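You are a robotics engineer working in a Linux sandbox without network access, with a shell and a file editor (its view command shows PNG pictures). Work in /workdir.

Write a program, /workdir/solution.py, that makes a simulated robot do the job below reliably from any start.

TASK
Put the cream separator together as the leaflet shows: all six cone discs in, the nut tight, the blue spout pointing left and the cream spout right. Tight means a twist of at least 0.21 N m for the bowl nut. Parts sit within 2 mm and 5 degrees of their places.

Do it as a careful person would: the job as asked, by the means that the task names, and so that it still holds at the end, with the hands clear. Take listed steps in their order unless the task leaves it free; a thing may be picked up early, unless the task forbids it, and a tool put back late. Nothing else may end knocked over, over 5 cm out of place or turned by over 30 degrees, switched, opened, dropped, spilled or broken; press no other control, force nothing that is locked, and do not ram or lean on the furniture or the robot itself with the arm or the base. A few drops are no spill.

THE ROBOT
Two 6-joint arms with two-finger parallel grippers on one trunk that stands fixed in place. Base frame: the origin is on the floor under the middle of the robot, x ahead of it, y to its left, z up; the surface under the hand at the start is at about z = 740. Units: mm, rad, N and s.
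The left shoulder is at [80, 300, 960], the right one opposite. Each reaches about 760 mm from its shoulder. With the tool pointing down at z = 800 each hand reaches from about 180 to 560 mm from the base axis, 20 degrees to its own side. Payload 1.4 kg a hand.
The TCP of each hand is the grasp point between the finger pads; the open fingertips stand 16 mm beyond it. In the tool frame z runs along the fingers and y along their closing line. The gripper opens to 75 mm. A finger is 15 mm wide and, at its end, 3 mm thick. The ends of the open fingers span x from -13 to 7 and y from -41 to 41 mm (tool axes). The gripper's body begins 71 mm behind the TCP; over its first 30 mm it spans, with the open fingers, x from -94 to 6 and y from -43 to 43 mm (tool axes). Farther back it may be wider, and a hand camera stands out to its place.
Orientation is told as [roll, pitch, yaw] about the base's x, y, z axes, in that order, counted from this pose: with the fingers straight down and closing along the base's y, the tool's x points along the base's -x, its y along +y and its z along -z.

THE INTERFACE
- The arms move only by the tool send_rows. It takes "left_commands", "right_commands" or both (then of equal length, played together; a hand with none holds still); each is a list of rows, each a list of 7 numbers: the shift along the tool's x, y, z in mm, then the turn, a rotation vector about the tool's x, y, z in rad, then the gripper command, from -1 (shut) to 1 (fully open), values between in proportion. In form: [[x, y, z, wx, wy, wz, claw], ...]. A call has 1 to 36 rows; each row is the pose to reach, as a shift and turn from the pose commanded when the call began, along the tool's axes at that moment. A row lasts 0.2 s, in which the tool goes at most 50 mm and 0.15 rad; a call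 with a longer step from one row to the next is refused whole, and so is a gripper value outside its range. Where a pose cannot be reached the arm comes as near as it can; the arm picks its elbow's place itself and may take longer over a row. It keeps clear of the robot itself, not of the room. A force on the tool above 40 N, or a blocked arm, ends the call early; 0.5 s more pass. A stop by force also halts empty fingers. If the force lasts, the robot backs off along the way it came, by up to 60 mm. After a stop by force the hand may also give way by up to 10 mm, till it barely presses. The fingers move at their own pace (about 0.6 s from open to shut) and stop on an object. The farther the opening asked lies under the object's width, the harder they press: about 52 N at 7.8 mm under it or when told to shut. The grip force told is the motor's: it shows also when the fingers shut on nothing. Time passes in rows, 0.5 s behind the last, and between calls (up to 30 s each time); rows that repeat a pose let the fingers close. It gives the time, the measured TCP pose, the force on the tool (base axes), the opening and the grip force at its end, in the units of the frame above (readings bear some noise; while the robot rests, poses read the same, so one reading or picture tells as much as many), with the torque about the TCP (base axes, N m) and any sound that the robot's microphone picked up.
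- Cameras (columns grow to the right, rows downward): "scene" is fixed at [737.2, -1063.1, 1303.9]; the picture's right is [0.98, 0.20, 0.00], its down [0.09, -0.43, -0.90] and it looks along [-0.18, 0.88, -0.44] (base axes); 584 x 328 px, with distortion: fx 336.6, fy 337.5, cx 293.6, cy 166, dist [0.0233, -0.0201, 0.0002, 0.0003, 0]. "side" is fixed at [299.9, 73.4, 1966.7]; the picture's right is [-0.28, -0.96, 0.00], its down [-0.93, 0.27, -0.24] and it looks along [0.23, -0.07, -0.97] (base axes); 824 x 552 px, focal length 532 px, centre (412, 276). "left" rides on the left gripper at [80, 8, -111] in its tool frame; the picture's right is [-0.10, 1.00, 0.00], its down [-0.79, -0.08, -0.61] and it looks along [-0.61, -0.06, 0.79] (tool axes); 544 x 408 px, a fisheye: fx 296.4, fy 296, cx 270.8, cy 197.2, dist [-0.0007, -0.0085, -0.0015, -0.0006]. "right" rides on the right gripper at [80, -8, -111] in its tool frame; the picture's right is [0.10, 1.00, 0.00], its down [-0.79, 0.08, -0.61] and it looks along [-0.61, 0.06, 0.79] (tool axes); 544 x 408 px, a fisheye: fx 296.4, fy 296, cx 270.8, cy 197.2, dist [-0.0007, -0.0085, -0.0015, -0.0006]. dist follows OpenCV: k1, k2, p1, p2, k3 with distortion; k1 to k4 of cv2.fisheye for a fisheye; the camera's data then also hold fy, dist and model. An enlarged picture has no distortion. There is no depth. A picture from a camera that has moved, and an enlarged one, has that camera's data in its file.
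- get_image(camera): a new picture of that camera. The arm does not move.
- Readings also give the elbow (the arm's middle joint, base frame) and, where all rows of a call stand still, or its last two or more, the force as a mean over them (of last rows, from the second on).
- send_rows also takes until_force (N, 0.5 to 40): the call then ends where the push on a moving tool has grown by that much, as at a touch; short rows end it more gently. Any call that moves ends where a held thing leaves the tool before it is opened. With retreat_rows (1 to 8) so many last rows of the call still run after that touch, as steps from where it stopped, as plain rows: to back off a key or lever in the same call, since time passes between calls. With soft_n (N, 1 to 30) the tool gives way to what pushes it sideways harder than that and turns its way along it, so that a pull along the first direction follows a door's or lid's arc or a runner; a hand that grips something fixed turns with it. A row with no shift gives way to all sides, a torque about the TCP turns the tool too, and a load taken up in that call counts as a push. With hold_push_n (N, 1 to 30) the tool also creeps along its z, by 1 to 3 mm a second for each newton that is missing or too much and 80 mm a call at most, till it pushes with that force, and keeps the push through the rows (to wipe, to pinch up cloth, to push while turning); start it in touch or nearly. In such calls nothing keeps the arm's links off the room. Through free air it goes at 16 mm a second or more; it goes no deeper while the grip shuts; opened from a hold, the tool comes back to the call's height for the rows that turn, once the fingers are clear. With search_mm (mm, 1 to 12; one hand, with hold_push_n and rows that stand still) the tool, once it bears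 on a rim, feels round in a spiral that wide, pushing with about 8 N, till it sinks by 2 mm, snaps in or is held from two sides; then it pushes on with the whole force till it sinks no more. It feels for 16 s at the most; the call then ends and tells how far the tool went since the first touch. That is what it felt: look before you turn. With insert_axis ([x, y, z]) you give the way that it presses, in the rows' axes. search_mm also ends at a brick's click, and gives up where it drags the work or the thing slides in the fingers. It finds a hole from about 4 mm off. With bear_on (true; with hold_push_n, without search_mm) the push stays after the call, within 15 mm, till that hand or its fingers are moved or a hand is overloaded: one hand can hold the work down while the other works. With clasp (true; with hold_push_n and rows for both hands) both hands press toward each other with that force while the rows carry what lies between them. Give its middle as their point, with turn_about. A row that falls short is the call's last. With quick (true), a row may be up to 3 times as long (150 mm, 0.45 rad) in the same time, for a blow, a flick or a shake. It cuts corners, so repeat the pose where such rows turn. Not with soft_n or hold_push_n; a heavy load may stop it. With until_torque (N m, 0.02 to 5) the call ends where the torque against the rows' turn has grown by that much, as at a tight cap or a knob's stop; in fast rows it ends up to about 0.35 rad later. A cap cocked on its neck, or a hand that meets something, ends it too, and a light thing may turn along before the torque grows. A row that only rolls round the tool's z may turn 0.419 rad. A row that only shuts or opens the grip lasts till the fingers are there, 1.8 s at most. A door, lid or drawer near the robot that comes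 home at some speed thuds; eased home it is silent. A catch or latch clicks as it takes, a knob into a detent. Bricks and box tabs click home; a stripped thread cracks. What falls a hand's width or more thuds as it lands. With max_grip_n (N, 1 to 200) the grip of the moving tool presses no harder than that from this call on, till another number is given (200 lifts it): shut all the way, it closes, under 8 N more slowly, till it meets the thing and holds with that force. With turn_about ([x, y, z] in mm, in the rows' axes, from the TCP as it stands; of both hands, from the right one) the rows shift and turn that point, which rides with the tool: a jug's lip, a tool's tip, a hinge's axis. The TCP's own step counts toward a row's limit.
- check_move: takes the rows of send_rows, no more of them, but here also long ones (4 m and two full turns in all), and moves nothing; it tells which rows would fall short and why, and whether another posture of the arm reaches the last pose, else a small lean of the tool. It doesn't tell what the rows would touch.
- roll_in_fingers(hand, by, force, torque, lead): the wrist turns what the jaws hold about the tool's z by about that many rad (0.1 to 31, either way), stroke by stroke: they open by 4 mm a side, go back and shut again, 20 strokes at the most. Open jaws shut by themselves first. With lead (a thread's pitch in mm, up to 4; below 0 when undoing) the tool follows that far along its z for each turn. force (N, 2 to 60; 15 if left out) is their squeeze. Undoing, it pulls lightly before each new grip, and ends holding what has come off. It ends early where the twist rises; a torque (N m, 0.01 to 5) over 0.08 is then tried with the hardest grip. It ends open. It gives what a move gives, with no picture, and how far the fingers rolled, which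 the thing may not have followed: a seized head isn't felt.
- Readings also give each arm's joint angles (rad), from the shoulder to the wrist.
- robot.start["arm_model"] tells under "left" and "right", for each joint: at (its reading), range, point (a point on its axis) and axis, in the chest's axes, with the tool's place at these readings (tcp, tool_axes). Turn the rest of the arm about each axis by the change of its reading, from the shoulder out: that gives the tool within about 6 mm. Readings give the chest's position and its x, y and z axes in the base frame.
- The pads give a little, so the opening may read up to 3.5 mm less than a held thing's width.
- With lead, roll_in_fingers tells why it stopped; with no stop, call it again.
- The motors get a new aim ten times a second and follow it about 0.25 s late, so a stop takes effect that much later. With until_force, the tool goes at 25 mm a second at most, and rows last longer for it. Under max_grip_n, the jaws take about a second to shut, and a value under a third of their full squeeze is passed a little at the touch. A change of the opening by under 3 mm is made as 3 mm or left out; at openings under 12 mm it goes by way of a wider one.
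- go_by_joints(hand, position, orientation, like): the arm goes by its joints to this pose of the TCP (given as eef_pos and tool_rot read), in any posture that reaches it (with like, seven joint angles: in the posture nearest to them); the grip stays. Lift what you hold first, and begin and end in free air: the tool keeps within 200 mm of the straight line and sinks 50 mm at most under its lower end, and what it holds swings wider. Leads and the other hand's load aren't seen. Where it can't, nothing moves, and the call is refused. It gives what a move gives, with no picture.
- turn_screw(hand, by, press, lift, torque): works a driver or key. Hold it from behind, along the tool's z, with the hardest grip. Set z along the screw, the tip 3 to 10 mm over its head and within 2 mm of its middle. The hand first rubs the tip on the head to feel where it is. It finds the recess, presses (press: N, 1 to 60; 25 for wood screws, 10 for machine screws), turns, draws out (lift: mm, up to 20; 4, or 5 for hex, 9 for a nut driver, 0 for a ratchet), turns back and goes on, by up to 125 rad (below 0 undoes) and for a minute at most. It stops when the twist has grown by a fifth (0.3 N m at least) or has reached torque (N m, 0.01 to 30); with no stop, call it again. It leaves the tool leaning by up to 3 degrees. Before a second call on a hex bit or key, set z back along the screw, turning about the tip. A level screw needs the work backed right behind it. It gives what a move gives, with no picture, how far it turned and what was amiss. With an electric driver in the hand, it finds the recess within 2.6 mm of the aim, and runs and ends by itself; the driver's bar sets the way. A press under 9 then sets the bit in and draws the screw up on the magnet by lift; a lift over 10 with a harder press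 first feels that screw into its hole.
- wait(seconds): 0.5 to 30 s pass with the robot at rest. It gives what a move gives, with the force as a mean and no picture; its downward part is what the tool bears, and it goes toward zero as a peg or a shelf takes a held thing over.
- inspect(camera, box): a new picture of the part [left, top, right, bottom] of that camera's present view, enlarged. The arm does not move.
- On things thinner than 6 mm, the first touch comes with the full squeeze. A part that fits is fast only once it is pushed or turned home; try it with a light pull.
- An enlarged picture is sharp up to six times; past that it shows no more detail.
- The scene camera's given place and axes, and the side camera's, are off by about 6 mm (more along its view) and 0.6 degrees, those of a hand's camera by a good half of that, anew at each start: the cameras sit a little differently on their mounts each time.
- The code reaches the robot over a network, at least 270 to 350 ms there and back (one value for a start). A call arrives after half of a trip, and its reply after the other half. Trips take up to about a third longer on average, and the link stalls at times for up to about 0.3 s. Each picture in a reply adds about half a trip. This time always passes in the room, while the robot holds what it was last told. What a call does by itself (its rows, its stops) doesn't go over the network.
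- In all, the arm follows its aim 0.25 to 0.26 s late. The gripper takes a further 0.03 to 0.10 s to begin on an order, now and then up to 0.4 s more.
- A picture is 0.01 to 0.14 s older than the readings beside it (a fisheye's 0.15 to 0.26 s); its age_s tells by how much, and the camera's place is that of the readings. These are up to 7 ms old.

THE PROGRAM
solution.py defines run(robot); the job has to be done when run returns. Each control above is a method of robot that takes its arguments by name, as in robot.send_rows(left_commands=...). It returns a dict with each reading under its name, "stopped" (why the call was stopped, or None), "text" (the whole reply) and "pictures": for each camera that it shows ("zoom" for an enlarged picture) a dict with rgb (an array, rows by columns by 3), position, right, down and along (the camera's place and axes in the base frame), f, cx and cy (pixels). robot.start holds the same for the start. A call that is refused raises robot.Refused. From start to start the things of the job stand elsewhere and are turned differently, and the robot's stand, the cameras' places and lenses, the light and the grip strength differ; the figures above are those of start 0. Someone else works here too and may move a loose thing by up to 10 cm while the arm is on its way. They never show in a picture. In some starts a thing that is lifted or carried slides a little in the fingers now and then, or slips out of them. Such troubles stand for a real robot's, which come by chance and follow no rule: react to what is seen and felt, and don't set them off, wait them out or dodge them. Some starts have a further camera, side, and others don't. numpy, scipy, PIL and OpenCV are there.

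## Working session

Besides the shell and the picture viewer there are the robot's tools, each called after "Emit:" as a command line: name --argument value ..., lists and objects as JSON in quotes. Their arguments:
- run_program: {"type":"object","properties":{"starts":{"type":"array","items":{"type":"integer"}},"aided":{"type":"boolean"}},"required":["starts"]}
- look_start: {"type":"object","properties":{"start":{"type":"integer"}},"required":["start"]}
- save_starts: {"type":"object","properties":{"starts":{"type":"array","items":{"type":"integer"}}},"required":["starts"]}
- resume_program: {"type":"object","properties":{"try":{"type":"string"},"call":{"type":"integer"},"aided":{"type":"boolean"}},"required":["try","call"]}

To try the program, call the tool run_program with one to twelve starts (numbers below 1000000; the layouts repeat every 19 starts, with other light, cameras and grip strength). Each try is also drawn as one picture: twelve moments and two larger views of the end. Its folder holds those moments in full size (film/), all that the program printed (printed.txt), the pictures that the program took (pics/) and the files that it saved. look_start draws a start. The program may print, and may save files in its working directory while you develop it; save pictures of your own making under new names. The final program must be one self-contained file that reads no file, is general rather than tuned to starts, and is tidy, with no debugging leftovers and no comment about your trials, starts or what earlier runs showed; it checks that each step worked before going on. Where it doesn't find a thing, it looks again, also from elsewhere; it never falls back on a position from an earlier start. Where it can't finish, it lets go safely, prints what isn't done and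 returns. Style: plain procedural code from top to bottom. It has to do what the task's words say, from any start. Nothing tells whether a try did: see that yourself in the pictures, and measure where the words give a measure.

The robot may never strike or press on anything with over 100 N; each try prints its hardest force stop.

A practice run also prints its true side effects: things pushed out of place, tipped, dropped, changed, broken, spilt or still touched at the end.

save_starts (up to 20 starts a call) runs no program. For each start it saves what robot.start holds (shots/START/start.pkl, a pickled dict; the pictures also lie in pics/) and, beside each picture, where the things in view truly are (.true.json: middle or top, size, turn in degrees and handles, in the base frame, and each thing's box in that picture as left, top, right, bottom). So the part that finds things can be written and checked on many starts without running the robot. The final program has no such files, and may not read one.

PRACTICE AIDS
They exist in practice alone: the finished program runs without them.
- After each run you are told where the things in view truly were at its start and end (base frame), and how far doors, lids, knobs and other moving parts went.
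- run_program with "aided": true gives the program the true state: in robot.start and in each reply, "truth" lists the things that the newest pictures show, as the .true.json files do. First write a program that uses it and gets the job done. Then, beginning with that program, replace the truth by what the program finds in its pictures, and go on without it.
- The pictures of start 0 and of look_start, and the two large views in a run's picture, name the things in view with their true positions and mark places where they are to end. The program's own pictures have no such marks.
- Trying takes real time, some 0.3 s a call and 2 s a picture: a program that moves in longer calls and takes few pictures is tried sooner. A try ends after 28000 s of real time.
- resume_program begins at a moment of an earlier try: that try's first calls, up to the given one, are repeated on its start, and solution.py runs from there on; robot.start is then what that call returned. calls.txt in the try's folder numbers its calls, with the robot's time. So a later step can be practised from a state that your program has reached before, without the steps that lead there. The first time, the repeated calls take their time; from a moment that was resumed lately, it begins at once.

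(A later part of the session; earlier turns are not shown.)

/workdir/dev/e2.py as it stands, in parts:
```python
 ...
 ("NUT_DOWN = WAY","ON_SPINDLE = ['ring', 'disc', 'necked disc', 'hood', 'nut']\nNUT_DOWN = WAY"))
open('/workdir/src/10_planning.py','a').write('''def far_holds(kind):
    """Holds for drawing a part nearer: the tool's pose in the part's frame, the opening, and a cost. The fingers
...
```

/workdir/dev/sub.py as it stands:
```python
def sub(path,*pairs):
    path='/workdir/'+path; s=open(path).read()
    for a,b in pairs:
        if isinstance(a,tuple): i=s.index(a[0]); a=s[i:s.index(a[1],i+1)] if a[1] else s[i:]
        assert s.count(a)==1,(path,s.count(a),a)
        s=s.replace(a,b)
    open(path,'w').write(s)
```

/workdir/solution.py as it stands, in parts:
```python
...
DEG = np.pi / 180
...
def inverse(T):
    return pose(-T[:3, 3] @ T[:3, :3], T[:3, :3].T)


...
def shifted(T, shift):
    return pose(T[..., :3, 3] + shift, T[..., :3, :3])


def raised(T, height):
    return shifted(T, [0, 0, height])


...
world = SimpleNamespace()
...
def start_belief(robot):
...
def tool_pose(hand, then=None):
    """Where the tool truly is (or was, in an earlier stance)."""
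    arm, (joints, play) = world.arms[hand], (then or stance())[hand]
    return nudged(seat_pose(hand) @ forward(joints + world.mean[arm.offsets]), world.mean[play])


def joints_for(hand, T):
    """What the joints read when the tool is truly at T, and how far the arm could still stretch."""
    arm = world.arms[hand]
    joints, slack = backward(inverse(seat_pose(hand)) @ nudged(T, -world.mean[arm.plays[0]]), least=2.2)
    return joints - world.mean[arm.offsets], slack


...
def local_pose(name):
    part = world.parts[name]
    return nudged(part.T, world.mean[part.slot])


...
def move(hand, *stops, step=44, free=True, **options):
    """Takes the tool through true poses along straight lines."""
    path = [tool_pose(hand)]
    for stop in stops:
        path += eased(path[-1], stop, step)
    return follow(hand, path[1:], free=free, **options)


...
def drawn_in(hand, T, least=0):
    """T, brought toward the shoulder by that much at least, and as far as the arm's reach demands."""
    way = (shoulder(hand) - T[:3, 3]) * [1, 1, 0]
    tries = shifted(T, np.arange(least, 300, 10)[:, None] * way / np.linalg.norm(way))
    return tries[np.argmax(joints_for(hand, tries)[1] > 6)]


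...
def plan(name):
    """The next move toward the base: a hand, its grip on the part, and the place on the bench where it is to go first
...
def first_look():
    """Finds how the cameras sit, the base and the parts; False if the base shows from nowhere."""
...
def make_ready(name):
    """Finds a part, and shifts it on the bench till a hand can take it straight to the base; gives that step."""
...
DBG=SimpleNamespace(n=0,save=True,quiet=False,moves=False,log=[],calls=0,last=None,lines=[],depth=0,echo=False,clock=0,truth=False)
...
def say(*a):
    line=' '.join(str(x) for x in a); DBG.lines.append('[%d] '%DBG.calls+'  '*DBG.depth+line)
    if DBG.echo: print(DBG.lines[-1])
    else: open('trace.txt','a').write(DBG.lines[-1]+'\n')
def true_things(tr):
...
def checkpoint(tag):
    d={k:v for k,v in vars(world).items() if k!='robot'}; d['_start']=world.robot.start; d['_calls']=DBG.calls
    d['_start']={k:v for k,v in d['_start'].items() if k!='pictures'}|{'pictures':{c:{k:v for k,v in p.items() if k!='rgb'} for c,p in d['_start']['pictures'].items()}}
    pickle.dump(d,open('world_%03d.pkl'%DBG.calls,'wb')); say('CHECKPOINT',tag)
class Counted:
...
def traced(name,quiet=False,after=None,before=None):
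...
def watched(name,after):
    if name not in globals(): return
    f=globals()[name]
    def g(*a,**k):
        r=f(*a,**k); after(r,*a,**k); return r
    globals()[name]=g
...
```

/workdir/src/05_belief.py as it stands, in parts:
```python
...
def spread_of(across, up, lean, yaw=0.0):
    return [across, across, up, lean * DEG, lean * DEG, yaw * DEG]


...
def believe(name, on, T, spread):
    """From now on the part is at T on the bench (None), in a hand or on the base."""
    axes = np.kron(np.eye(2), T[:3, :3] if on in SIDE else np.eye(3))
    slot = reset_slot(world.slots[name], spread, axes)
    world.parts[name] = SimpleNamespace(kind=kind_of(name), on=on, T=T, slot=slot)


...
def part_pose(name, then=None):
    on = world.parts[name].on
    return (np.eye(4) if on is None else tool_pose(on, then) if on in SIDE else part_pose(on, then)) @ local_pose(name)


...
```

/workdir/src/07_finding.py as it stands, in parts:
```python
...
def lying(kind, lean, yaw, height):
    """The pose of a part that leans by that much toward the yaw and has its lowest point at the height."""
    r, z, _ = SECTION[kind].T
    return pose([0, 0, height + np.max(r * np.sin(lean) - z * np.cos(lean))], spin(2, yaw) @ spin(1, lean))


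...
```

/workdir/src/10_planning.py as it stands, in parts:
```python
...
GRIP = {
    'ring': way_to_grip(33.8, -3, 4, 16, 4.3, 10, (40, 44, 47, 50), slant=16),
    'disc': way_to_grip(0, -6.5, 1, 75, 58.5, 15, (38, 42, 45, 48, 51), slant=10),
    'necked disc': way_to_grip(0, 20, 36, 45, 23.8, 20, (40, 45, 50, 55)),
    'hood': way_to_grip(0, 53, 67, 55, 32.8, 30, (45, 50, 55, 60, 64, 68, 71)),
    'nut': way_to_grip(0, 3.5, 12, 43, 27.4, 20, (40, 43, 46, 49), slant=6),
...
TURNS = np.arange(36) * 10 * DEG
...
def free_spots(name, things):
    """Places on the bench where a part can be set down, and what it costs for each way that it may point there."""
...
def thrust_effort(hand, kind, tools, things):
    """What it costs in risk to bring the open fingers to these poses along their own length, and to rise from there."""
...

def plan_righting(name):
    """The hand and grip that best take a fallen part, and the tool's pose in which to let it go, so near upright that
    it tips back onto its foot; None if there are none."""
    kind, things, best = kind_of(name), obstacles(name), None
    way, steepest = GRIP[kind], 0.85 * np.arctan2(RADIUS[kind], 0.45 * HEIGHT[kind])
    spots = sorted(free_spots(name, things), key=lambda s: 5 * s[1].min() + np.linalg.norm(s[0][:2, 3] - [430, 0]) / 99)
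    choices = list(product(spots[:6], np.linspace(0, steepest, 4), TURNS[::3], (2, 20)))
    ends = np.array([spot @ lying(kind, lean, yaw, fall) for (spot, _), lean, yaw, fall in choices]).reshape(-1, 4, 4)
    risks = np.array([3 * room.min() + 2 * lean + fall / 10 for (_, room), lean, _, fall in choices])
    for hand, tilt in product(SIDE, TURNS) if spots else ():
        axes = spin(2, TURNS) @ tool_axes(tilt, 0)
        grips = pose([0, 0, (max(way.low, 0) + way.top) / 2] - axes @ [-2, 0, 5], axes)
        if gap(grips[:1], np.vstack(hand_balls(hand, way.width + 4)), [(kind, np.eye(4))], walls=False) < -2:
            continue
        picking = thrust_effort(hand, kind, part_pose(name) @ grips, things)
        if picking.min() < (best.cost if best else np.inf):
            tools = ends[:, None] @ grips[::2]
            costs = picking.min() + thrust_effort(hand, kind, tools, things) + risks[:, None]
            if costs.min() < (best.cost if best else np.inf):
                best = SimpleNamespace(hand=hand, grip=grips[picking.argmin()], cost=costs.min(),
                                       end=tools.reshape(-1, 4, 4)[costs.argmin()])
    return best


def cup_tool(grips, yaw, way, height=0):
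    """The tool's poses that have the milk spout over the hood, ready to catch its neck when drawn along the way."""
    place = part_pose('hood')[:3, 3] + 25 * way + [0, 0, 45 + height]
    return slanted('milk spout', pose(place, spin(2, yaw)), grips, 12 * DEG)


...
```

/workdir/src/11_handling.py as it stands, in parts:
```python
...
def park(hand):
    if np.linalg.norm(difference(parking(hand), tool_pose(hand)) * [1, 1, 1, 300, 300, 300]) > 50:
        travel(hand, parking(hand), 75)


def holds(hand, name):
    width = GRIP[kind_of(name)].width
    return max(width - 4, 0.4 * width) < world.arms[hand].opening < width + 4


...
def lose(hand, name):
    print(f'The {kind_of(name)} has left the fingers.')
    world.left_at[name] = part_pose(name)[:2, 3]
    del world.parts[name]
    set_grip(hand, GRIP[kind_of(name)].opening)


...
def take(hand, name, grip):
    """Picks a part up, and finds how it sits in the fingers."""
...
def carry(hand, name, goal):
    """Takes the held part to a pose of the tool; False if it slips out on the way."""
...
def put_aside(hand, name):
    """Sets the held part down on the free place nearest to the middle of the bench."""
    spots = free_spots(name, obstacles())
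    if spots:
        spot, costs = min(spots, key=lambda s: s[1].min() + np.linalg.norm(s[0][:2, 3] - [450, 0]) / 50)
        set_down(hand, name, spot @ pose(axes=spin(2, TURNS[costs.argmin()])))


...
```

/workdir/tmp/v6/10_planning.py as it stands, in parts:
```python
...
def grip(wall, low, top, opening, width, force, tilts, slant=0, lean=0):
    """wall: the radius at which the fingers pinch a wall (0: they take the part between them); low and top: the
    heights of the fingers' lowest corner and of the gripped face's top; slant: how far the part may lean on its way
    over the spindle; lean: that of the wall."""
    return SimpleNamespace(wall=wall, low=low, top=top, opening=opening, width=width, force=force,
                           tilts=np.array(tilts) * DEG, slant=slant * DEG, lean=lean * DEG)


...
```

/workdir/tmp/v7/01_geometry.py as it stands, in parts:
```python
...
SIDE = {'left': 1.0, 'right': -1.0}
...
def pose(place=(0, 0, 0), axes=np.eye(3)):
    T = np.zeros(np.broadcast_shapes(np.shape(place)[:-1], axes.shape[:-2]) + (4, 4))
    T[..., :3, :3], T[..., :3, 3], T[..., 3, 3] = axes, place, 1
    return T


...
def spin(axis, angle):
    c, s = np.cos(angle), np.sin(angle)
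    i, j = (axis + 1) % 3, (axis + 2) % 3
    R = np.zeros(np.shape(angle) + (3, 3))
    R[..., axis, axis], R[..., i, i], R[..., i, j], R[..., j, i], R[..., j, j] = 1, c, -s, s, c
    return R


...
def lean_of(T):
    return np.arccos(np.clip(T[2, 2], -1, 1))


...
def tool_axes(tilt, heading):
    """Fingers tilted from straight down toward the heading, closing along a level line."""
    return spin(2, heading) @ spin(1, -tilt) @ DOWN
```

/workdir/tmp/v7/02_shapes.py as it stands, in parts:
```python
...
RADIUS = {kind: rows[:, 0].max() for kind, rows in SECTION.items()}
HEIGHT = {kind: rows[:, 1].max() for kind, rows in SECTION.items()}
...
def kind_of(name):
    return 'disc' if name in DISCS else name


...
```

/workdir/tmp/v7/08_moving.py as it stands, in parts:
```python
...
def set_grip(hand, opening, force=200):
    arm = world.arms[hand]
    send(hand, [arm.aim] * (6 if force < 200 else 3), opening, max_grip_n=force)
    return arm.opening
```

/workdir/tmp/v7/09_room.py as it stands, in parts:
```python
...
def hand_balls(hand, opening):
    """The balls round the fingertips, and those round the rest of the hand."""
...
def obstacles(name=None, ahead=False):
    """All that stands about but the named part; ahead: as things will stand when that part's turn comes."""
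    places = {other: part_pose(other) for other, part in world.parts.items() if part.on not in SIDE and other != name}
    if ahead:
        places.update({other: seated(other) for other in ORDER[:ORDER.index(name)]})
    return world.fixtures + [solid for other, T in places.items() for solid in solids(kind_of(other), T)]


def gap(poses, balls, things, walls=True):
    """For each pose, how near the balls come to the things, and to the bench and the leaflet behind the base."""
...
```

```bash
cd /workdir && cat > /tmp/e.py <<'EOF'
from sub import sub
import re
s=open('/workdir/src/10_planning.py').read()
a=s.index('def plan_righting'); b=s.index('def cup_tool')
new='''def ways_to_land(name, things):
    """Poses in which a fallen part may be let go, and their risks: so near upright that it tips onto its foot, or else
    lying as it does, but turned toward the robot for a better grip."""
    kind, found = kind_of(name), []
    leans = [*np.linspace(0, 0.9 * np.arctan2(RADIUS[kind], 0.45 * HEIGHT[kind]), 4), lean_of(part_pose(name))]
    spots = sorted(free_spots(name, things), key=lambda s: 5 * s[1].min() + np.linalg.norm(s[0][:2, 3] - [450, 0]) / 99)
    for (spot, crowding), lean, yaw, fall in product(spots[:12:2], leans, TURNS[::3], (2, 16, 32)):
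        risk = 3 * lean + fall / 10 if lean <= leans[-2] else 40 + 20 * np.cos(yaw) + fall
        found.append((spot @ lying(kind, lean, yaw, fall), 3 * crowding.min() + risk))
    return np.reshape([T for T, _ in found], (-1, 1, 4, 4)), np.reshape([risk for _, risk in found], (-1, 1))


def plan_righting(name):
    """The hand and grip that best take a fallen part, and the tool's pose in which to let it go; None if none do."""
    kind, things, best = kind_of(name), obstacles(name), None
    way, (ends, risks) = GRIP[kind], ways_to_land(name, things)
    for hand, tilt in product(SIDE, TURNS) if len(ends) else ():
        axes = spin(2, TURNS) @ tool_axes(tilt, 0)
        grips = pose([0, 0, (max(way.low, 0) + way.top) / 2] - axes @ [-2, 0, 5], axes)
        if gap(grips[:1], np.vstack(hand_balls(hand, way.width + 4)), [(kind, np.eye(4))], walls=False) < -2:
            continue
        picking = thrust_effort(hand, kind, part_pose(name) @ grips, things)
        if picking.min() < (best.cost if best else np.inf):
            tools = ends @ grips[::2]
            costs = picking.min() + thrust_effort(hand, kind, tools, things) + risks
            if costs.min() < (best.cost if best else np.inf):
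                best = SimpleNamespace(hand=hand, grip=grips[picking.argmin()], cost=costs.min(),
                                       end=tools.reshape(-1, 4, 4)[costs.argmin()])
    return best


'''
open('/workdir/src/10_planning.py','w').write(s[:a]+new+s[b:])
EOF
cd dev && PYTHONPATH=. python /tmp/e.py; cd .. && (python dev/fal4.py a > /tmp/a.txt & python dev/fal4.py b > /tmp/b.txt; wait; cat /tmp/a.txt /tmp/b.txt)
```

```text
hood [450. -60. 785.] lean 117 az 0 NONE 0 s
hood [450. -60. 785.] lean 117 az   45 l cost 17.8 pick [-33.  64.  56.  50.  -1. -81.] end [-61.  50. 102. -34. -57. -23.] [ 400. -100.  780.] lean 44 0 s
hood [450. -60. 785.] lean 117 az   90 l cost 5.5 pick [-29.  48.  97.   8.  40.  54.] end [-67.  62.  77.  27. -57.  96.] [ 400. -100.  751.] lean 15 1 s
hood [450. -60. 785.] lean 117 az  135 r cost 3.2 pick [50. 57. 75. 54. 47. 97.] end [ 53.  46. 108.  27.  57. -84.] [ 400. -100.  751.] lean 15 3 s
hood [450. -60. 785.] lean 117 az  180 r cost 3.2 pick [ 45.  34. 128. -16.  32.  35.] end [ 53.  46. 108.  27.  57. -84.] [ 400. -100.  751.] lean 15 1 s
hood [450. -60. 785.] lean 117 az -135 r cost 3.2 pick [ 26.  31. 136. -31. -13. -13.] end [ 53.  46. 108.  27.  57. -84.] [ 400. -100.  751.] lean 15 2 s
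hood [450. -60. 785.] lean 117 az  -90 r cost 3.4 pick [ 17.  44.  98.  27. -34. -69.] end [  56.   49.  112.   10.   65. -101.] [400. -80. 751.] lean 15 2 s
hood [450. -60. 785.] lean 117 az -45 NONE 0 s
hood [ 590. -330.  785.] lean 117 az 0 NONE 0 s
hood [ 590. -330.  785.] lean 117 az   90 r cost 6.4 pick [ 10.  68.  52.  54.   9. -85.] end [ 39.  30. 139. -46.  36.  19.] [ 400. -100.  766.] lean 44 1 s
hood [ 590. -330.  785.] lean 117 az  180 r cost 3.2 pick [ -3.  40. 119. -23.  -1.  -2.] end [ 53.  46. 108.  27.  57. -84.] [ 400. -100.  751.] lean 15 1 s
hood [ 590. -330.  785.] lean 117 az  -90 r cost 6.4 pick [-15.  73.  43.  60.  -7.  79.] end [ 39.  30. 139. -46.  36.  19.] [ 400. -100.  766.] lean 44 1 s
nut [450. -60. 755.] lean 90 az    0 l cost 8.8 pick [-44.  65.  54.  45. -13. -40.] end [-56.  54.  84.  11. -36. -44.] [ 420. -100.  755.] lean 63 2 s
nut [450. -60. 755.] lean 90 az   60 l cost 5.1 pick [-32.  73.  46.  61.  20. -89.] end [-57.  52.  86.   9. -39. -44.] [ 420. -100.  761.] lean 21 2 s
nut [450. -60. 755.] lean 90 az  120 r cost 5.1 pick [ 45.  64.  63.  60.  20. -75.] end [ 37.  31. 131. -23.  28.  27.] [ 420. -100.  761.] lean 21 4 s
disc 1 [421. 154. 764.] lean 32 az    0 l cost 4.4 pick [-20.  48.  86.  47.   1. -18.] end [-42.  68.  49.  62.   3. -99.] [420. -80. 758.] lean 32 6 s
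disc 1 [418. 158. 764.] lean 32 az   60 l cost 4.3 pick [-32.  39. 105.  36.  -7.  91.] end [-63.  65.  70.  37. -39. 102.] [420. -80. 756.] lean 0 11 s
disc 1 [414. 158. 764.] lean 32 az  120 l cost 4.3 pick [-28.  50.  84.  52.  -4.  35.] end [-63.  65.  70.  37. -39. 102.] [420. -80. 756.] lean 0 5 s
disc 1 [411. 154. 764.] lean 32 az  180 l cost 4.3 pick [-20.  52.  81.  54.   3. -17.] end [-63.  65.  70.  37. -39. 102.] [420. -80. 756.] lean 0 7 s
disc 1 [414. 150. 764.] lean 32 az -120 l cost 4.3 pick [-14.  42.  99.  40.   8. -71.] end [-63.  65.  70.  37. -39. 102.] [420. -80. 756.] lean 0 11 s
disc 1 [418. 150. 764.] lean 32 az  -60 l cost 4.4 pick [-27.  47.  88.  46.  -1.  35.] end [-42.  68.  49.  62.   3. -99.] [420. -80. 758.] lean 32 6 s
disc 1 [460. 105. 766.] lean 180 az    0 r cost 9.5 pick [ 49.  52.  92. -10.  15.  13.] end [  55.   51.  109.   12.   63. -101.] [420. -80. 800.] lean 67 3 s
disc 1 [ 460. -105.  758.] lean 180 az    0 r cost 9.2 pick [ 34.  37. 125. -25.  26.  24.] end [  55.   51.  109.   12.   63. -101.] [420. -80. 800.] lean 67 4 s
necked disc [450. -60. 768.] lean 117 az 0 NONE 0 s
necked disc [450. -60. 768.] lean 117 az   90 l cost 8.6 pick [-43.  72.  40.  63.   6.  49.] end [-62.  72.  61.  49. -54.  90.] [420. -60. 767.] lean 55 0 s
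necked disc [450. -60. 768.] lean 117 az  180 r cost 6.3 pick [32. 53. 78. 45.  5. 32.] end [  51.   50.  109.   10.   54. -106.] [420. -80. 767.] lean 55 1 s
necked disc [450. -60. 768.] lean 117 az  -90 r cost 5.5 pick [ 18.  48.  95.  34. -15. 109.] end [ 37.  32. 120.  -9.  26.  28.] [420. -80. 767.] lean 55 1 s
necked disc [494.  56. 764.] lean 32 az    0 l cost 1.4 pick [-31.  60.  57.  51. -15. -35.] end [-56.  49.  94.   3. -39. -42.] [420. -80. 742.] lean 0 8 s
necked disc [494.  56. 764.] lean 32 az  120 l cost 1.4 pick [-35.  56.  65.  51.  -7.  45.] end [-37.  65.  62.  49.  30. -95.] [ 400. -100.  742.] lean 0 19 s
necked disc [494.  56. 764.] lean 32 az -120 r cost 1.4 pick [ 37.  55.  71.  27. -11. -20.] end [29. 55. 72. 56.  1. 29.] [420. -80. 742.] lean 0 27 s
```

```bash
cd /workdir && cat > dev/tip.py <<'EOF'
DBG.save=False
traced('set_upright'); traced('find_fallen',quiet=True,after=lambda r,p,n:say('FALLEN',n,*((part_pose(n)[:3,3],'lean %.0f az %.0f'%(lean_of(part_pose(n))/DEG,np.arctan2(part_pose(n)[1,2],part_pose(n)[0,2])/DEG)) if n in world.parts else ('none',))))
traced('find_again',quiet=True)
def _pr(s,n):
    if s is None: say('RIGHTING NONE')
    else:
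        E=s.end@inverse(s.grip); say('RIGHTING',s.hand,'cost %.1f'%s.cost,'pick',joints_for(s.hand,part_pose(n)@s.grip)[0]/DEG,'end',joints_for(s.hand,s.end)[0]/DEG,E[:3,3],'lean %.0f'%(lean_of(E)/DEG))
watched('plan_righting',_pr)
def where(name,tag):
    r=world.robot.get_image(camera='scene'); out=[]
    for k,T,t in true_things(r.get('truth',[])):
        if k==kind_of(name) and (k!='disc' or abs(t['centre'][2]-769)>1.5): out.append('%s tilt %s'%(t['centre'],t['tilt']))
    say('TRUE',tag,name,out); print(tag,name,out,time.strftime('%H:%M'))
def run(robot):
    robot=Counted(robot); start_belief(robot); first_look(); dice=np.random.default_rng(int(abs(part_pose('can')[0,3])*1000))
    sets=[(('hood',80),('disc 1',105),('nut',85)),(('disc 1',0),('necked disc',85),('hood',80))]
    for name,lean in sets[int(part_pose('base')[0,3]>620)]:
        if name not in world.parts: continue
        step=plan(name)
        if step is None or not take(step.hand,name,step.grip): continue
        hand,kind=step.hand,kind_of(name); grip=inverse(local_pose(name)); things=obstacles(name)
        if lean:
            spots=[s for s,c in free_spots(name,things) if c.min()<0.2]
            ends=np.array([s@lying(kind,lean*DEG,yaw,h)@pose(axes=spin(2,t))@grip for s in [spots[i] for i in dice.permutation(len(spots))[:12]] for yaw in TURNS[::3] for t in TURNS[::3] for h in (8,35)])
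            c=thrust_effort(hand,kind,ends,things); ok=np.flatnonzero(c<1.5)
            if not len(ok): say('no tipping'); put_aside(hand,name); continue
            end=ends[dice.choice(ok)]; carry(hand,name,raised(end,40)); move(hand,end,step=10)
        else:
            carry(hand,name,shifted(tool_pose(hand),[14,10,30]))
        lose(hand,name); move(hand,tool_pose(hand)@pose([0,0,-40]),step=12); move(hand,drawn_in(hand,raised(tool_pose(hand),50))); park(hand)
        where(name,'tipped'); checkpoint('tipped '+name)
        step=make_ready(name); where(name,'ready %s'%(step is not None))
EOF
dev/mk.sh dev/full.py dev/tip.py && python -c "import ast;ast.parse(open('/workdir/solution.py').read())" && sed -n '/^def set_upright/,/^def over_base/p' src/11_handling.py
```

```text
def set_upright(name):
    """Takes a fallen part, turns it as near upright as the hand can and lets it go; then it has to be sought anew."""
    step, way = plan_righting(name), GRIP[kind_of(name)]
    if step is None:
        del world.parts[name], world.left_at[name]
        return
    hand = step.hand

    def tool(back):
        return part_pose(name) @ step.grip @ pose([0, 0, -back])

    park(OTHER[hand])
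    travel(hand, tool(40), way.opening)
    loosen(name, spread_of(3, 3, 3, 3))
    if look(hand, name, wide=True)[0]:
        for back in (25, 0):
            look(hand, name)
            move(hand, tool(back), step=10)
            settle(hand, tool(back))
        set_grip(hand, 0, way.force)
        believe(name, hand, inverse(tool_pose(hand)) @ part_pose(name), spread_of(1, 1, 1.5, 1))
        move(hand, raised(tool_pose(hand), 40), step=12)
        if not carry(hand, name, raised(step.end, 40)):
            return
        move(hand, step.end, step=10, free=False)
        world.left_at[name] = part_pose(name)[:2, 3]
    del world.parts[name]
    set_grip(hand, way.opening)
    move(hand, tool_pose(hand) @ pose([0, 0, -40]), step=12)
    move(hand, drawn_in(hand, raised(tool_pose(hand), 50)))


def over_base(hand, name, yaw, height, aside=(0, 0)):
```

```bash
cd /workdir && cat > /tmp/e.py <<'EOF'
from sub import sub
sub('src/11_handling.py',("""        set_grip(hand, 0, way.force)
        believe(name, hand, inverse(tool_pose(hand)) @ part_pose(name), spread_of(1, 1, 1.5, 1))
        move(hand, raised(tool_pose(hand), 40), step=12)
        if not carry(hand, name, raised(step.end, 40)):""","""        set_grip(hand, 0, way.force)
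    if holds(hand, name):
        believe(name, hand, inverse(tool_pose(hand)) @ part_pose(name), spread_of(1, 1, 1.5, 1))
        move(hand, raised(tool_pose(hand), 40), step=12)
        if not carry(hand, name, raised(step.end, 40)):"""))
EOF
cd dev && PYTHONPATH=. python /tmp/e.py; cd .. && dev/mk.sh dev/full.py dev/tip.py
```

```text
(no output)
```

Emit:
run_program --starts '[4,3,7,10]' --aided true

```text
start 4: the program ran to its end; ended at 700 s after 195 calls; force stops 0; side effects: none; picture: runs/058_start4/film.png
truly, at the start (base frame, mm): sealing ring middle [437.0, 328.0, 762.0], turned -97.0 degrees; cone disc middle [426.0, 241.0, 769.0], turned -97.0 degrees; cone disc middle [416.0, 154.0, 769.0], turned -97.0 degrees; cone disc middle [405.0, 66.0, 769.0], turned -97.0 degrees; cone disc middle [526.0, 318.0, 769.0], turned -97.0 degrees; cone disc middle [515.0, 230.0, 769.0], turned -97.0 degrees; cone disc middle [505.0, 143.0, 769.0], turned -97.0 degrees; necked disc middle [494.0, 56.0, 778.0], turned -97.0 degrees; bowl hood middle [491.0, -130.0, 773.0], turned -84.0 degrees; milk spout middle [659.0, 141.0, 770.0], turned -84.0 degrees; cream spout middle [426.0, -286.0, 761.0], turned -89.0 degrees; float chamber middle [696.0, -210.0, 768.0], turned -132.0 degrees; float middle [504.0, -440.0, 752.0], turned 87.0 degrees; milk can middle [799.0, -486.0, 783.0], turned 53.0 degrees; bowl nut middle [457.0, -43.0, 746.0], turned 161.0 degrees; peg board middle [465.0, 192.0, 760.0], turned -97.0 degrees
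truly, at the end (base frame, mm): sealing ring middle [437.0, 328.0, 762.0], turned -97.0 degrees; cone disc middle [426.0, 241.0, 769.0], turned -97.0 degrees; cone disc middle [415.0, 154.0, 769.0], turned -97.0 degrees; cone disc middle [459.0, -275.0, 788.0], turned -42.0 degrees; cone disc middle [526.0, 318.0, 769.0], turned -97.0 degrees; cone disc middle [515.0, 230.0, 769.0], turned -97.0 degrees; cone disc middle [505.0, 143.0, 769.0], turned -97.0 degrees; necked disc middle [494.0, 56.0, 778.0], turned -97.0 degrees; bowl hood middle [530.0, -452.0, 769.0], turned -18.0 degrees; milk spout middle [659.0, 141.0, 770.0], turned -84.0 degrees; cream spout middle [426.0, -286.0, 761.0], turned -89.0 degrees; float chamber middle [696.0, -210.0, 768.0], turned -132.0 degrees; float middle [490.0, -438.0, 752.0], turned 88.0 degrees; milk can middle [799.0, -486.0, 783.0], turned 53.0 degrees; bowl nut middle [457.0, -43.0, 746.0], turned 161.0 degrees; peg board middle [465.0, 192.0, 760.0], turned -97.0 degrees
truly, parts that move: separator crank turns from 0 (shut) to 360 (open) degrees: -0 at the start, -0 to -0 on the way, -0 at the end
The hood has left the fingers.
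tipped hood ['[531.0, -452.0, 769.0] tilt 116'] 15:22
ready False hood ['[531.0, -452.0, 769.0] tilt 116'] 15:25
The disc has left the fingers.
tipped disc 1 ['[557.0, -333.0, 749.0] tilt 180'] 15:26
ready False disc 1 ['[459.0, -275.0, 788.0] tilt 166'] 15:31

start 3: the program ran to its end; ended at 400 s after 107 calls; force stops 0; side effects: none; picture: runs/058_start3/film.png
truly, at the start (base frame, mm): sealing ring middle [409.0, 363.0, 762.0], turned -86.0 degrees; cone disc middle [416.0, 275.0, 769.0], turned -86.0 degrees; cone disc middle [422.0, 187.0, 769.0], turned -86.0 degrees; cone disc middle [428.0, 100.0, 769.0], turned -86.0 degrees; cone disc middle [499.0, 369.0, 769.0], turned -86.0 degrees; cone disc middle [505.0, 281.0, 769.0], turned -86.0 degrees; cone disc middle [511.0, 194.0, 769.0], turned -86.0 degrees; necked disc middle [518.0, 106.0, 778.0], turned -86.0 degrees; bowl hood middle [747.0, 32.0, 773.0], turned -108.0 degrees; milk spout middle [642.0, 317.0, 770.0], turned 87.0 degrees; cream spout middle [495.0, -137.0, 761.0], turned -97.0 degrees; float chamber middle [711.0, -96.0, 768.0], turned -179.0 degrees; float middle [461.0, -381.0, 752.0], turned -82.0 degrees; milk can middle [661.0, -392.0, 783.0], turned 113.0 degrees; bowl nut middle [437.0, 22.0, 746.0], turned -150.0 degrees; peg board middle [463.0, 234.0, 760.0], turned -86.0 degrees
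truly, at the end (base frame, mm): sealing ring middle [409.0, 363.0, 762.0], turned -86.0 degrees; cone disc middle [507.0, -119.0, 782.0], turned -95.0 degrees; cone disc middle [422.0, 187.0, 769.0], turned -86.0 degrees; cone disc middle [428.0, 100.0, 769.0], turned -86.0 degrees; cone disc middle [499.0, 369.0, 769.0], turned -86.0 degrees; cone disc middle [505.0, 281.0, 769.0], turned -86.0 degrees; cone disc middle [511.0, 194.0, 769.0], turned -86.0 degrees; necked disc middle [518.0, 106.0, 778.0], turned -86.0 degrees; bowl hood middle [706.0, 127.0, 773.0], turned -138.0 degrees; milk spout middle [642.0, 317.0, 770.0], turned 87.0 degrees; cream spout middle [497.0, -138.0, 761.0], turned -97.0 degrees; float chamber middle [711.0, -96.0, 768.0], turned -179.0 degrees; float middle [461.0, -381.0, 752.0], turned -82.0 degrees; milk can middle [661.0, -392.0, 783.0], turned 113.0 degrees; bowl nut middle [443.0, -310.0, 746.0], turned -71.0 degrees; peg board middle [463.0, 234.0, 760.0], turned -86.0 degrees
truly, parts that move: separator crank turns from 0 (shut) to 360 (open) degrees: -0 at the start, -0.2 to -0 on the way, -0.2 at the end
The hood has left the fingers.
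tipped hood ['[706.0, 127.0, 773.0] tilt 0'] 15:22
ready True hood ['[706.0, 127.0, 773.0] tilt 0'] 15:24
The nut has left the fingers.
tipped nut ['[443.0, -310.0, 746.0] tilt 0'] 15:25
ready True nut ['[443.0, -310.0, 746.0] tilt 0'] 15:27

start 7: the program ran to its end; ended at 718 s after 192 calls; force stops 0; side effects: none; picture: runs/058_start7/film.png
truly, at the start (base frame, mm): sealing ring middle [450.0, 340.0, 762.0], turned -92.0 degrees; cone disc middle [448.0, 252.0, 769.0], turned -92.0 degrees; cone disc middle [445.0, 164.0, 769.0], turned -92.0 degrees; cone disc middle [442.0, 76.0, 769.0], turned -92.0 degrees; cone disc middle [540.0, 337.0, 769.0], turned -92.0 degrees; cone disc middle [538.0, 249.0, 769.0], turned -92.0 degrees; cone disc middle [535.0, 161.0, 769.0], turned -92.0 degrees; necked disc middle [532.0, 73.0, 778.0], turned -92.0 degrees; bowl hood middle [491.0, -71.0, 773.0], turned 93.0 degrees; milk spout middle [719.0, 139.0, 770.0], turned -21.0 degrees; cream spout middle [490.0, -244.0, 761.0], turned -77.0 degrees; float chamber middle [713.0, -163.0, 768.0], turned 143.0 degrees; float middle [457.0, -412.0, 752.0], turned -147.0 degrees; milk can middle [730.0, -448.0, 783.0], turned 102.0 degrees; bowl nut middle [421.0, -34.0, 746.0], turned -98.0 degrees; peg board middle [491.0, 206.0, 760.0], turned -92.0 degrees
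truly, at the end (base frame, mm): sealing ring middle [450.0, 340.0, 762.0], turned -92.0 degrees; cone disc middle [448.0, 252.0, 769.0], turned -92.0 degrees; cone disc middle [445.0, 164.0, 769.0], turned -92.0 degrees; cone disc middle [442.0, 75.0, 769.0], turned -100.0 degrees; cone disc middle [540.0, 337.0, 769.0], turned -92.0 degrees; cone disc middle [538.0, 249.0, 769.0], turned -92.0 degrees; cone disc middle [535.0, 161.0, 769.0], turned -92.0 degrees; necked disc middle [647.0, -290.0, 758.0], turned -89.0 degrees; bowl hood middle [610.0, -496.0, 769.0], turned 1.0 degrees; milk spout middle [719.0, 139.0, 770.0], turned -21.0 degrees; cream spout middle [489.0, -244.0, 761.0], turned -75.0 degrees; float chamber middle [713.0, -163.0, 768.0], turned 143.0 degrees; float middle [457.0, -412.0, 752.0], turned -147.0 degrees; milk can middle [731.0, -447.0, 783.0], turned 102.0 degrees; bowl nut middle [421.0, -34.0, 746.0], turned -98.0 degrees; peg board middle [491.0, 206.0, 760.0], turned -92.0 degrees
truly, parts that move: separator crank turns from 0 (shut) to 360 (open) degrees: -0 at the start, -0 to -0 on the way, -0 at the end
The disc has left the fingers.
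tipped disc 1 [] 15:22
ready True disc 1 [] 15:23
The necked disc has left the fingers.
tipped necked disc ['[582.0, -276.0, 759.0] tilt 116'] 15:24
ready True necked disc ['[647.0, -290.0, 758.0] tilt 0'] 15:28
The hood has left the fingers.
tipped hood ['[610.0, -496.0, 769.0] tilt 116'] 15:28
ready True hood ['[610.0, -496.0, 769.0] tilt 116'] 15:31

start 10: the program ran to its end; ended at 593 s after 156 calls; force stops 0; side effects: none; picture: runs/058_start10/film.png
truly, at the start (base frame, mm): sealing ring middle [456.0, 461.0, 762.0], turned -90.0 degrees; cone disc middle [457.0, 373.0, 769.0], turned -90.0 degrees; cone disc middle [458.0, 285.0, 769.0], turned -90.0 degrees; cone disc middle [458.0, 197.0, 769.0], turned -90.0 degrees; cone disc middle [546.0, 461.0, 769.0], turned -90.0 degrees; cone disc middle [547.0, 373.0, 769.0], turned -90.0 degrees; cone disc middle [548.0, 285.0, 769.0], turned -90.0 degrees; necked disc middle [548.0, 197.0, 778.0], turned -90.0 degrees; bowl hood middle [503.0, 70.0, 773.0], turned 68.0 degrees; milk spout middle [684.0, 337.0, 770.0], turned 96.0 degrees; cream spout middle [537.0, -179.0, 761.0], turned 88.0 degrees; float chamber middle [765.0, -99.0, 768.0], turned -141.0 degrees; float middle [557.0, -413.0, 752.0], turned -176.0 degrees; milk can middle [762.0, -344.0, 783.0], turned 96.0 degrees; bowl nut middle [419.0, 37.0, 746.0], turned 126.0 degrees; peg board middle [502.0, 329.0, 760.0], turned -90.0 degrees
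truly, at the end (base frame, mm): sealing ring middle [456.0, 461.0, 762.0], turned -90.0 degrees; cone disc middle [457.0, 373.0, 769.0], turned -90.0 degrees; cone disc middle [482.0, 2.0, 749.0], turned 93.0 degrees; cone disc middle [458.0, 197.0, 769.0], turned -90.0 degrees; cone disc middle [546.0, 461.0, 769.0], turned -90.0 degrees; cone disc middle [547.0, 373.0, 769.0], turned -90.0 degrees; cone disc middle [548.0, 285.0, 769.0], turned -90.0 degrees; necked disc middle [548.0, 197.0, 778.0], turned -90.0 degrees; bowl hood middle [503.0, 76.0, 773.0], turned 56.0 degrees; milk spout middle [684.0, 337.0, 770.0], turned 96.0 degrees; cream spout middle [537.0, -179.0, 761.0], turned 88.0 degrees; float chamber middle [765.0, -99.0, 768.0], turned -141.0 degrees; float middle [557.0, -413.0, 752.0], turned -176.0 degrees; milk can middle [762.0, -344.0, 783.0], turned 96.0 degrees; bowl nut middle [419.0, 37.0, 746.0], turned 126.0 degrees; peg board middle [502.0, 329.0, 760.0], turned -90.0 degrees
truly, parts that move: separator crank turns from 0 (shut) to 360 (open) degrees: -0 at the start, -0 to -0 on the way, -0 at the end
The disc has left the fingers.
tipped disc 1 ['[459.0, 286.0, 772.0] tilt 24'] 15:22
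ready True disc 1 ['[482.0, 2.0, 749.0] tilt 0'] 15:27
```

```bash
cd /workdir; for s in 4 7; do echo == $s; grep -v "see#" runs/058_start$s/trace.txt | cut -c1-210; done
```

```text
== 4
[0] > first_look
[1]   ANCHOR left moved [0.1 0.2 0. ] [0. 0. 0.] adrift False
[2]   ANCHOR right moved [0. 0. 0.] [0. 0. 0.] adrift False
[16]   > find_missing (..,..,..,..)
[16] < first_look True
[16] missing []
[16] PLAN hood right tilt 50 head 10 cost 0.7 spot None slack 215
[16] > take right hood <[-4. -1. 68.] y-170>
[23]   gripped r tcp [ 489.1 -130.6  808.8] open 32.8 F [-1.5 -1.7  0.8]
[25] < take True
[33] TRUE tipped hood ['[531.0, -452.0, 769.0] tilt 116']
[33] CHECKPOINT tipped hood
[33] > make_ready hood
[33]   > find_again hood
[33]     > find_again hood
[52]       > find_fallen (..,..,..,..) hood
[52]       FALLEN hood [ 530.4 -483.7  785.4] lean 117 az 86
[52]       > find_missing (..,..,..,..)
[52]     < find_again True
[52]   < find_again True
[52]   > set_upright hood
[52]     RIGHTING NONE
[52]   > find_again hood
[52]     > find_again hood
[66]       > find_missing (..,..,..,..)
[80]       > find_missing (..,..,..,..)
[85]       SITS hood inf
[85]       TRUTH  axis [ 595.3 -100.9  852.7]
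[85]     < find_again False
[85]   < find_again False
[86] TRUE ready False hood ['[531.0, -452.0, 769.0] tilt 116']
[86] PLAN disc 1 right tilt 48 head 40 cost 0.8 spot None slack 177
[86] > take right disc 1 <[-5. -4.  9.] y-140>
[92]   gripped r tcp [401.5  66.  770.4] open 58.9 F [-0.8 -0.7  0.9]
[94] < take True
[103] TRUE tipped disc 1 ['[557.0, -333.0, 749.0] tilt 180']
[103] CHECKPOINT tipped disc 1
[103] > make_ready disc 1
[103]   > find_again disc 1
[103]     > find_again disc 1
[122]       > find_fallen (..,..,..,..) disc 1
[122]       FALLEN disc 1 [ 559.9 -334.9  757.8] lean 178 az -35
[122]       > find_missing (..,..,..,..)
[122]     < find_again True
[122]   < find_again True
[122]   > set_upright disc 1
[122]     RIGHTING right cost 10.1 pick [ 8.8 57.3 79.3 29.3 50.7 70.5] end [  55.5   48.   116.9    7.1   63.1 -100.6] [ 400.  -100.   799.7] lean 67
[129]     gripped r tcp [ 556.3 -331.5  761. ] open 58.9 F [-0.4  0.   0.3]
[138]   > find_again disc 1
[138]     > find_again disc 1
[149]       wait
[156]       wait
[163]       > find_fallen (..,..,..,..) disc 1
[163]       FALLEN disc 1 none
[163]       > find_missing (..,..,..,..)
[185]       > find_fallen (..,..,..,..) disc 1
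[185]       FALLEN disc 1 none
[185]       > find_missing (..,..,..,..)
[189]       SITS disc 1 0.00 [ -0.6   1.  112.6] lean 0.2 yaw -0.4
[189]       TRUTH  axis [ 595.7 -101.1  854.7]
[189]     < find_again True
[189]   < find_again True
[190] TRUE ready False disc 1 ['[459.0, -275.0, 788.0] tilt 166']
[190] PLAN nut right tilt 46 head 30 cost 0.8 spot None slack 199
[190] > take right nut <[-5. -3. 19.] y-150>
[194]   wait
[195] < take False
== 7
[0] > first_look
[1]   ANCHOR left moved [0.  0.2 0. ] [0. 0. 0.] adrift False
[2]   ANCHOR right moved [0. 0. 0.] [0. 0. 0.] adrift False
[16]   > find_missing (..,..,..,..)
[16] < first_look True
[16] missing []
[16] PLAN disc 1 right tilt 51 head 40 cost 1.3 spot None slack 153
[16] > take right disc 1 <[-5. -4.  8.] y-140>
[22]   gripped r tcp [435.4  73.6 766.3] open 59.1 F [ 0.  -0.4  0.2]
[24] < take True
[30] TRUE tipped disc 1 []
[30] CHECKPOINT tipped disc 1
[30] > make_ready disc 1
[30]   > find_again disc 1
[30]     > find_again disc 1
[49]       > find_fallen (..,..,..,..) disc 1
[49]       FALLEN disc 1 [439.5  74.8 759.8] lean 0 az 33
[49]       > find_missing (..,..,..,..)
[49]     < find_again True
[49]   < find_again True
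[49]   PLAN disc 1 right tilt 51 head 40 cost 1.3 spot None slack 153
[49] < make_ready {hand=right grip=<[-5. -4.  8.] y-140> cost=1.3 spot=None}
[50] TRUE ready True disc 1 []
[50] PLAN necked disc right tilt 55 head 20 cost 1.1 spot None slack 86
[50] > take right necked disc <[-3. -1. 34.] y-160>
[57]   gripped r tcp [531.2  73.2 796.1] open 23.9 F [-5.  -3.7  2.5]
[60]   wait
[61] < take True
[70] TRUE tipped necked disc ['[582.0, -276.0, 759.0] tilt 116']
[70] CHECKPOINT tipped necked disc
[70] > make_ready necked disc
[70]   > find_again necked disc
[70]     > find_again necked disc
[89]       > find_fallen (..,..,..,..) necked disc
[89]       FALLEN necked disc [ 590.3 -259.6  767.2] lean 116 az -112
[89]       > find_missing (..,..,..,..)
[89]     < find_again True
[89]   < find_again True
[89]   > set_upright necked disc
[89]     RIGHTING right cost 4.6 pick [-12.4  65.6  69.6  38.7 -35.7  97.3] end [ 0.1 58.7 71.  10.6 -0.  -5.3] [ 640. -300.  760.] lean 37
[100]     gripped r tcp [ 579.8 -285.4  761.2] open 23.9 F [ 7.6 -3.5  0.6]
[107]   > find_again necked disc
[107]     > find_again necked disc
[127]       > find_fallen (..,..,..,..) necked disc
[127]       FALLEN necked disc [ 648.4 -289.   740.4] lean 0 az -23
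[127]       > find_missing (..,..,..,..)
[127]     < find_again True
[127]   < find_again True
[127]   PLAN necked disc right tilt 55 head 30 cost 1.5 spot None slack 89
[127] < make_ready {hand=right grip=<[-3. -2. 34.] y-150> cost=1.5 spot=None}
[128] TRUE ready True necked disc ['[647.0, -290.0, 758.0] tilt 0']
[128] PLAN hood right tilt 60 head 30 cost 0.9 spot None slack 222
[128] > take right hood <[-3. -2. 66.] y-150>
[134]   gripped r tcp [488.7 -71.9 805.6] open 32.7 F [-1.   0.   0.8]
[136] < take True
[144] TRUE tipped hood ['[610.0, -496.0, 769.0] tilt 116']
[144] CHECKPOINT tipped hood
[144] > make_ready hood
[144]   > find_again hood
[144]     > find_again hood
[163]       > find_fallen (..,..,..,..) hood
[163]       FALLEN hood [ 621.1 -466.2  785.6] lean 116 az -106
[163]       > find_missing (..,..,..,..)
[163]     < find_again True
[163]   < find_again True
[163]   > set_upright hood
[163]     RIGHTING NONE
[163]   > find_again hood
[163]     > find_again hood
[177]       > find_missing (..,..,..,..)
[191]       > find_missing (..,..,..,..)
[191]     < find_again True
[191]   < find_again True
[191]   PLAN hood right tilt 64 head 40 cost 1.3 spot None slack 125
[191] < make_ready {hand=right grip=<[-3. -2. 66.] y-140> cost=1.3 spot=None}
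[192] TRUE ready True hood ['[610.0, -496.0, 769.0] tilt 116']
```

```bash
cd /workdir && for s in 3 10; do echo == $s; grep -v "see#" runs/058_start$s/trace.txt | cut -c1-210; done
```

```text
== 3
[0] > first_look
[1]   ANCHOR left moved [0.1 0.2 0. ] [-0.  -0.1 -0. ] adrift False
[2]   ANCHOR right moved [0. 0. 0.] [0. 0. 0.] adrift False
[16]   > find_missing (..,..,..,..)
[16] < first_look True
[16] missing []
[16] PLAN hood left tilt 71 head -40 cost 3.6 spot None slack 10
[16] > take left hood <[-2.  2. 67.] y140>
[22]   gripped l tcp [751.3  32.8 809.9] open 32.6 F [2.6 0.7 0.2]
[24] < take True
[32] TRUE tipped hood ['[706.0, 127.0, 773.0] tilt 0']
[32] CHECKPOINT tipped hood
[32] > make_ready hood
[32]   > find_again hood
[32]     > find_again hood
[49]       route r [(529, -122, 934), (571, -31, 902), (581, -11, 918), (593, -8, 912), (580, 23, 882)] gap -1 (ends 38 -1) reach 1.4
[52]       > find_fallen (..,..,..,..) hood
[52]       FALLEN hood [710.5 125.7 739.7] lean 0 az 95
[52]       > find_missing (..,..,..,..)
[52]     < find_again True
[52]   < find_again True
[52]   PLAN hood left tilt 60 head -20 cost 0.8 spot None slack 60
[52] < make_ready {hand=left grip=<[-4.  1. 66.] y160> cost=0.8 spot=None}
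[53] TRUE ready True hood ['[706.0, 127.0, 773.0] tilt 0']
[53] PLAN disc 1 left tilt 48 head -60 cost 1.2 spot None slack 255
[53] > take left disc 1 <[-3.  5.  9.] y120>
[53]   route r [(370, -400, 1060)] gap 10 (ends 10 38) reach 7.7
[62]   gripped l tcp [417.9 282.  768.8] open 59.2 F [-0.9  0.6  0.5]
[64] < take True
[64] no tipping
[64] > put_aside left disc 1
[64]   > set_down left disc 1 <[ 500. -100.  740.] y0>
[64]     route l [(391, 218, 854), (493, -93, 826), (497, -96, 791)] gap -0 (ends 25 -0) reach 42.8
[66]     LETGO disc 1 [ -86.8 -114.    37.3] axis [-3.5  3.8]
[68] PLAN nut left tilt 46 head -20 cost 1.3 spot None slack 213
[68] > take left nut <[-5.  2. 19.] y160>
[76]   gripped l tcp [434.4  22.6 758.1] open 29.1 F [-1.3  0.7  0.4]
[78] < take True
[87] TRUE tipped nut ['[443.0, -310.0, 746.0] tilt 0']
[87] CHECKPOINT tipped nut
[87] > make_ready nut
[87]   > find_again nut
[87]     > find_again nut
[106]       > find_fallen (..,..,..,..) nut
[106]       FALLEN nut [ 444.6 -313.1  740. ] lean 0 az -25
[106]       > find_missing (..,..,..,..)
[106]     < find_again True
[106]   < find_again True
[106]   PLAN nut right tilt 49 head 0 cost 1.5 spot None slack 299
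[106] < make_ready {hand=right grip=<[-6.  0. 18.] y180> cost=1.5 spot=None}
[107] TRUE ready True nut ['[443.0, -310.0, 746.0] tilt 0']
== 10
[0] > first_look
[1]   ANCHOR left moved [ 0.1 -0.1  0. ] [-0.1  0.1 -0.1] adrift False
[2]   ANCHOR right moved [0. 0. 0.] [0. 0. 0.] adrift False
[16]   > find_missing (..,..,..,..)
[16] < first_look True
[16] missing []
[16] PLAN disc 1 left tilt 51 head -0 cost 1.1 spot None slack 315
[16] > take left disc 1 <[-7.  0.  8.] y180>
[24]   gripped l tcp [452.3 284.9 767.8] open 59.4 F [-1.  -0.1  1.4]
[26] < take True
[32] TRUE tipped disc 1 ['[459.0, 286.0, 772.0] tilt 24']
[32] CHECKPOINT tipped disc 1
[32] > make_ready disc 1
[32]   > find_again disc 1
[32]     > find_again disc 1
[52]       wait
[52]       > find_fallen (..,..,..,..) disc 1
[52]       FALLEN disc 1 [454.8 284.7 763.5] lean 24 az 44
[52]       > find_missing (..,..,..,..)
[52]     < find_again True
[52]   < find_again True
[52]   > set_upright disc 1
[52]     RIGHTING left cost 5.2 pick [  1.9  47.   88.5  44.3   1.6 -37.8] end [-54.1  64.3  61.3  48.3 -25.4  98.1] [460.  -40.  763.2] lean 45
[60]     gripped l tcp [453.8 281.6 768.9] open 59.1 F [-0.2  0.8 -0.7]
[71]   > find_again disc 1
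[71]     > find_again disc 1
[91]       > find_fallen (..,..,..,..) disc 1
[91]       FALLEN disc 1 [485.7  20.3 755. ] lean 32 az -105
[91]       > find_missing (..,..,..,..)
[91]     < find_again True
[91]   < find_again True
[91]   > set_upright disc 1
[91]     RIGHTING left cost 5.4 pick [ -27.7   58.3   69.6   45.8    6.5 -104.2] end [-59.9  69.2  61.3  37.8 -40.  104.5] [460. -80. 756.] lean 0
[106]     gripped l tcp [502.   76.8 773.7] open 69.6 F [-2.5  1.5 -0.3]
[109]   > find_again disc 1
[109]     > find_again disc 1
[128]       > find_fallen (..,..,..,..) disc 1
[128]       FALLEN disc 1 [481.5   1.7 739.2] lean 0 az 39
[128]       > find_missing (..,..,..,..)
[128]     < find_again True
[128]   < find_again True
[128]   PLAN disc 1 left tilt 48 head 30 cost 1.9 spot None slack 73
[128] < make_ready {hand=left grip=<[-6. -3. 15.] y-150> cost=1.9 spot=None}
[129] TRUE ready True disc 1 ['[482.0, 2.0, 749.0] tilt 0']
[129] PLAN necked disc left tilt 55 head -10 cost 1.0 spot None slack 219
[129] > take left necked disc <[-3.  1. 34.] y170>
[141]   gripped l tcp [539.8 262.  801.5] open 0.0 F [-0.9  0.4 -0.2]
[141]   LETGO necked disc [-94.7 147.8  20.6] axis [-0.4  0. ]
[143] < take False
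[143] PLAN hood left tilt 60 head -30 cost 0.8 spot None slack 236
[143] > take left hood <[-3.  2. 66.] y150>
[154]   gripped l tcp [508.3 137.2 815.1] open 0.0 F [-0.2  1.2  0.2]
[154]   LETGO hood [-140.6   25.5    0.5] axis [-0.5  0.1]
[156] < take False
```

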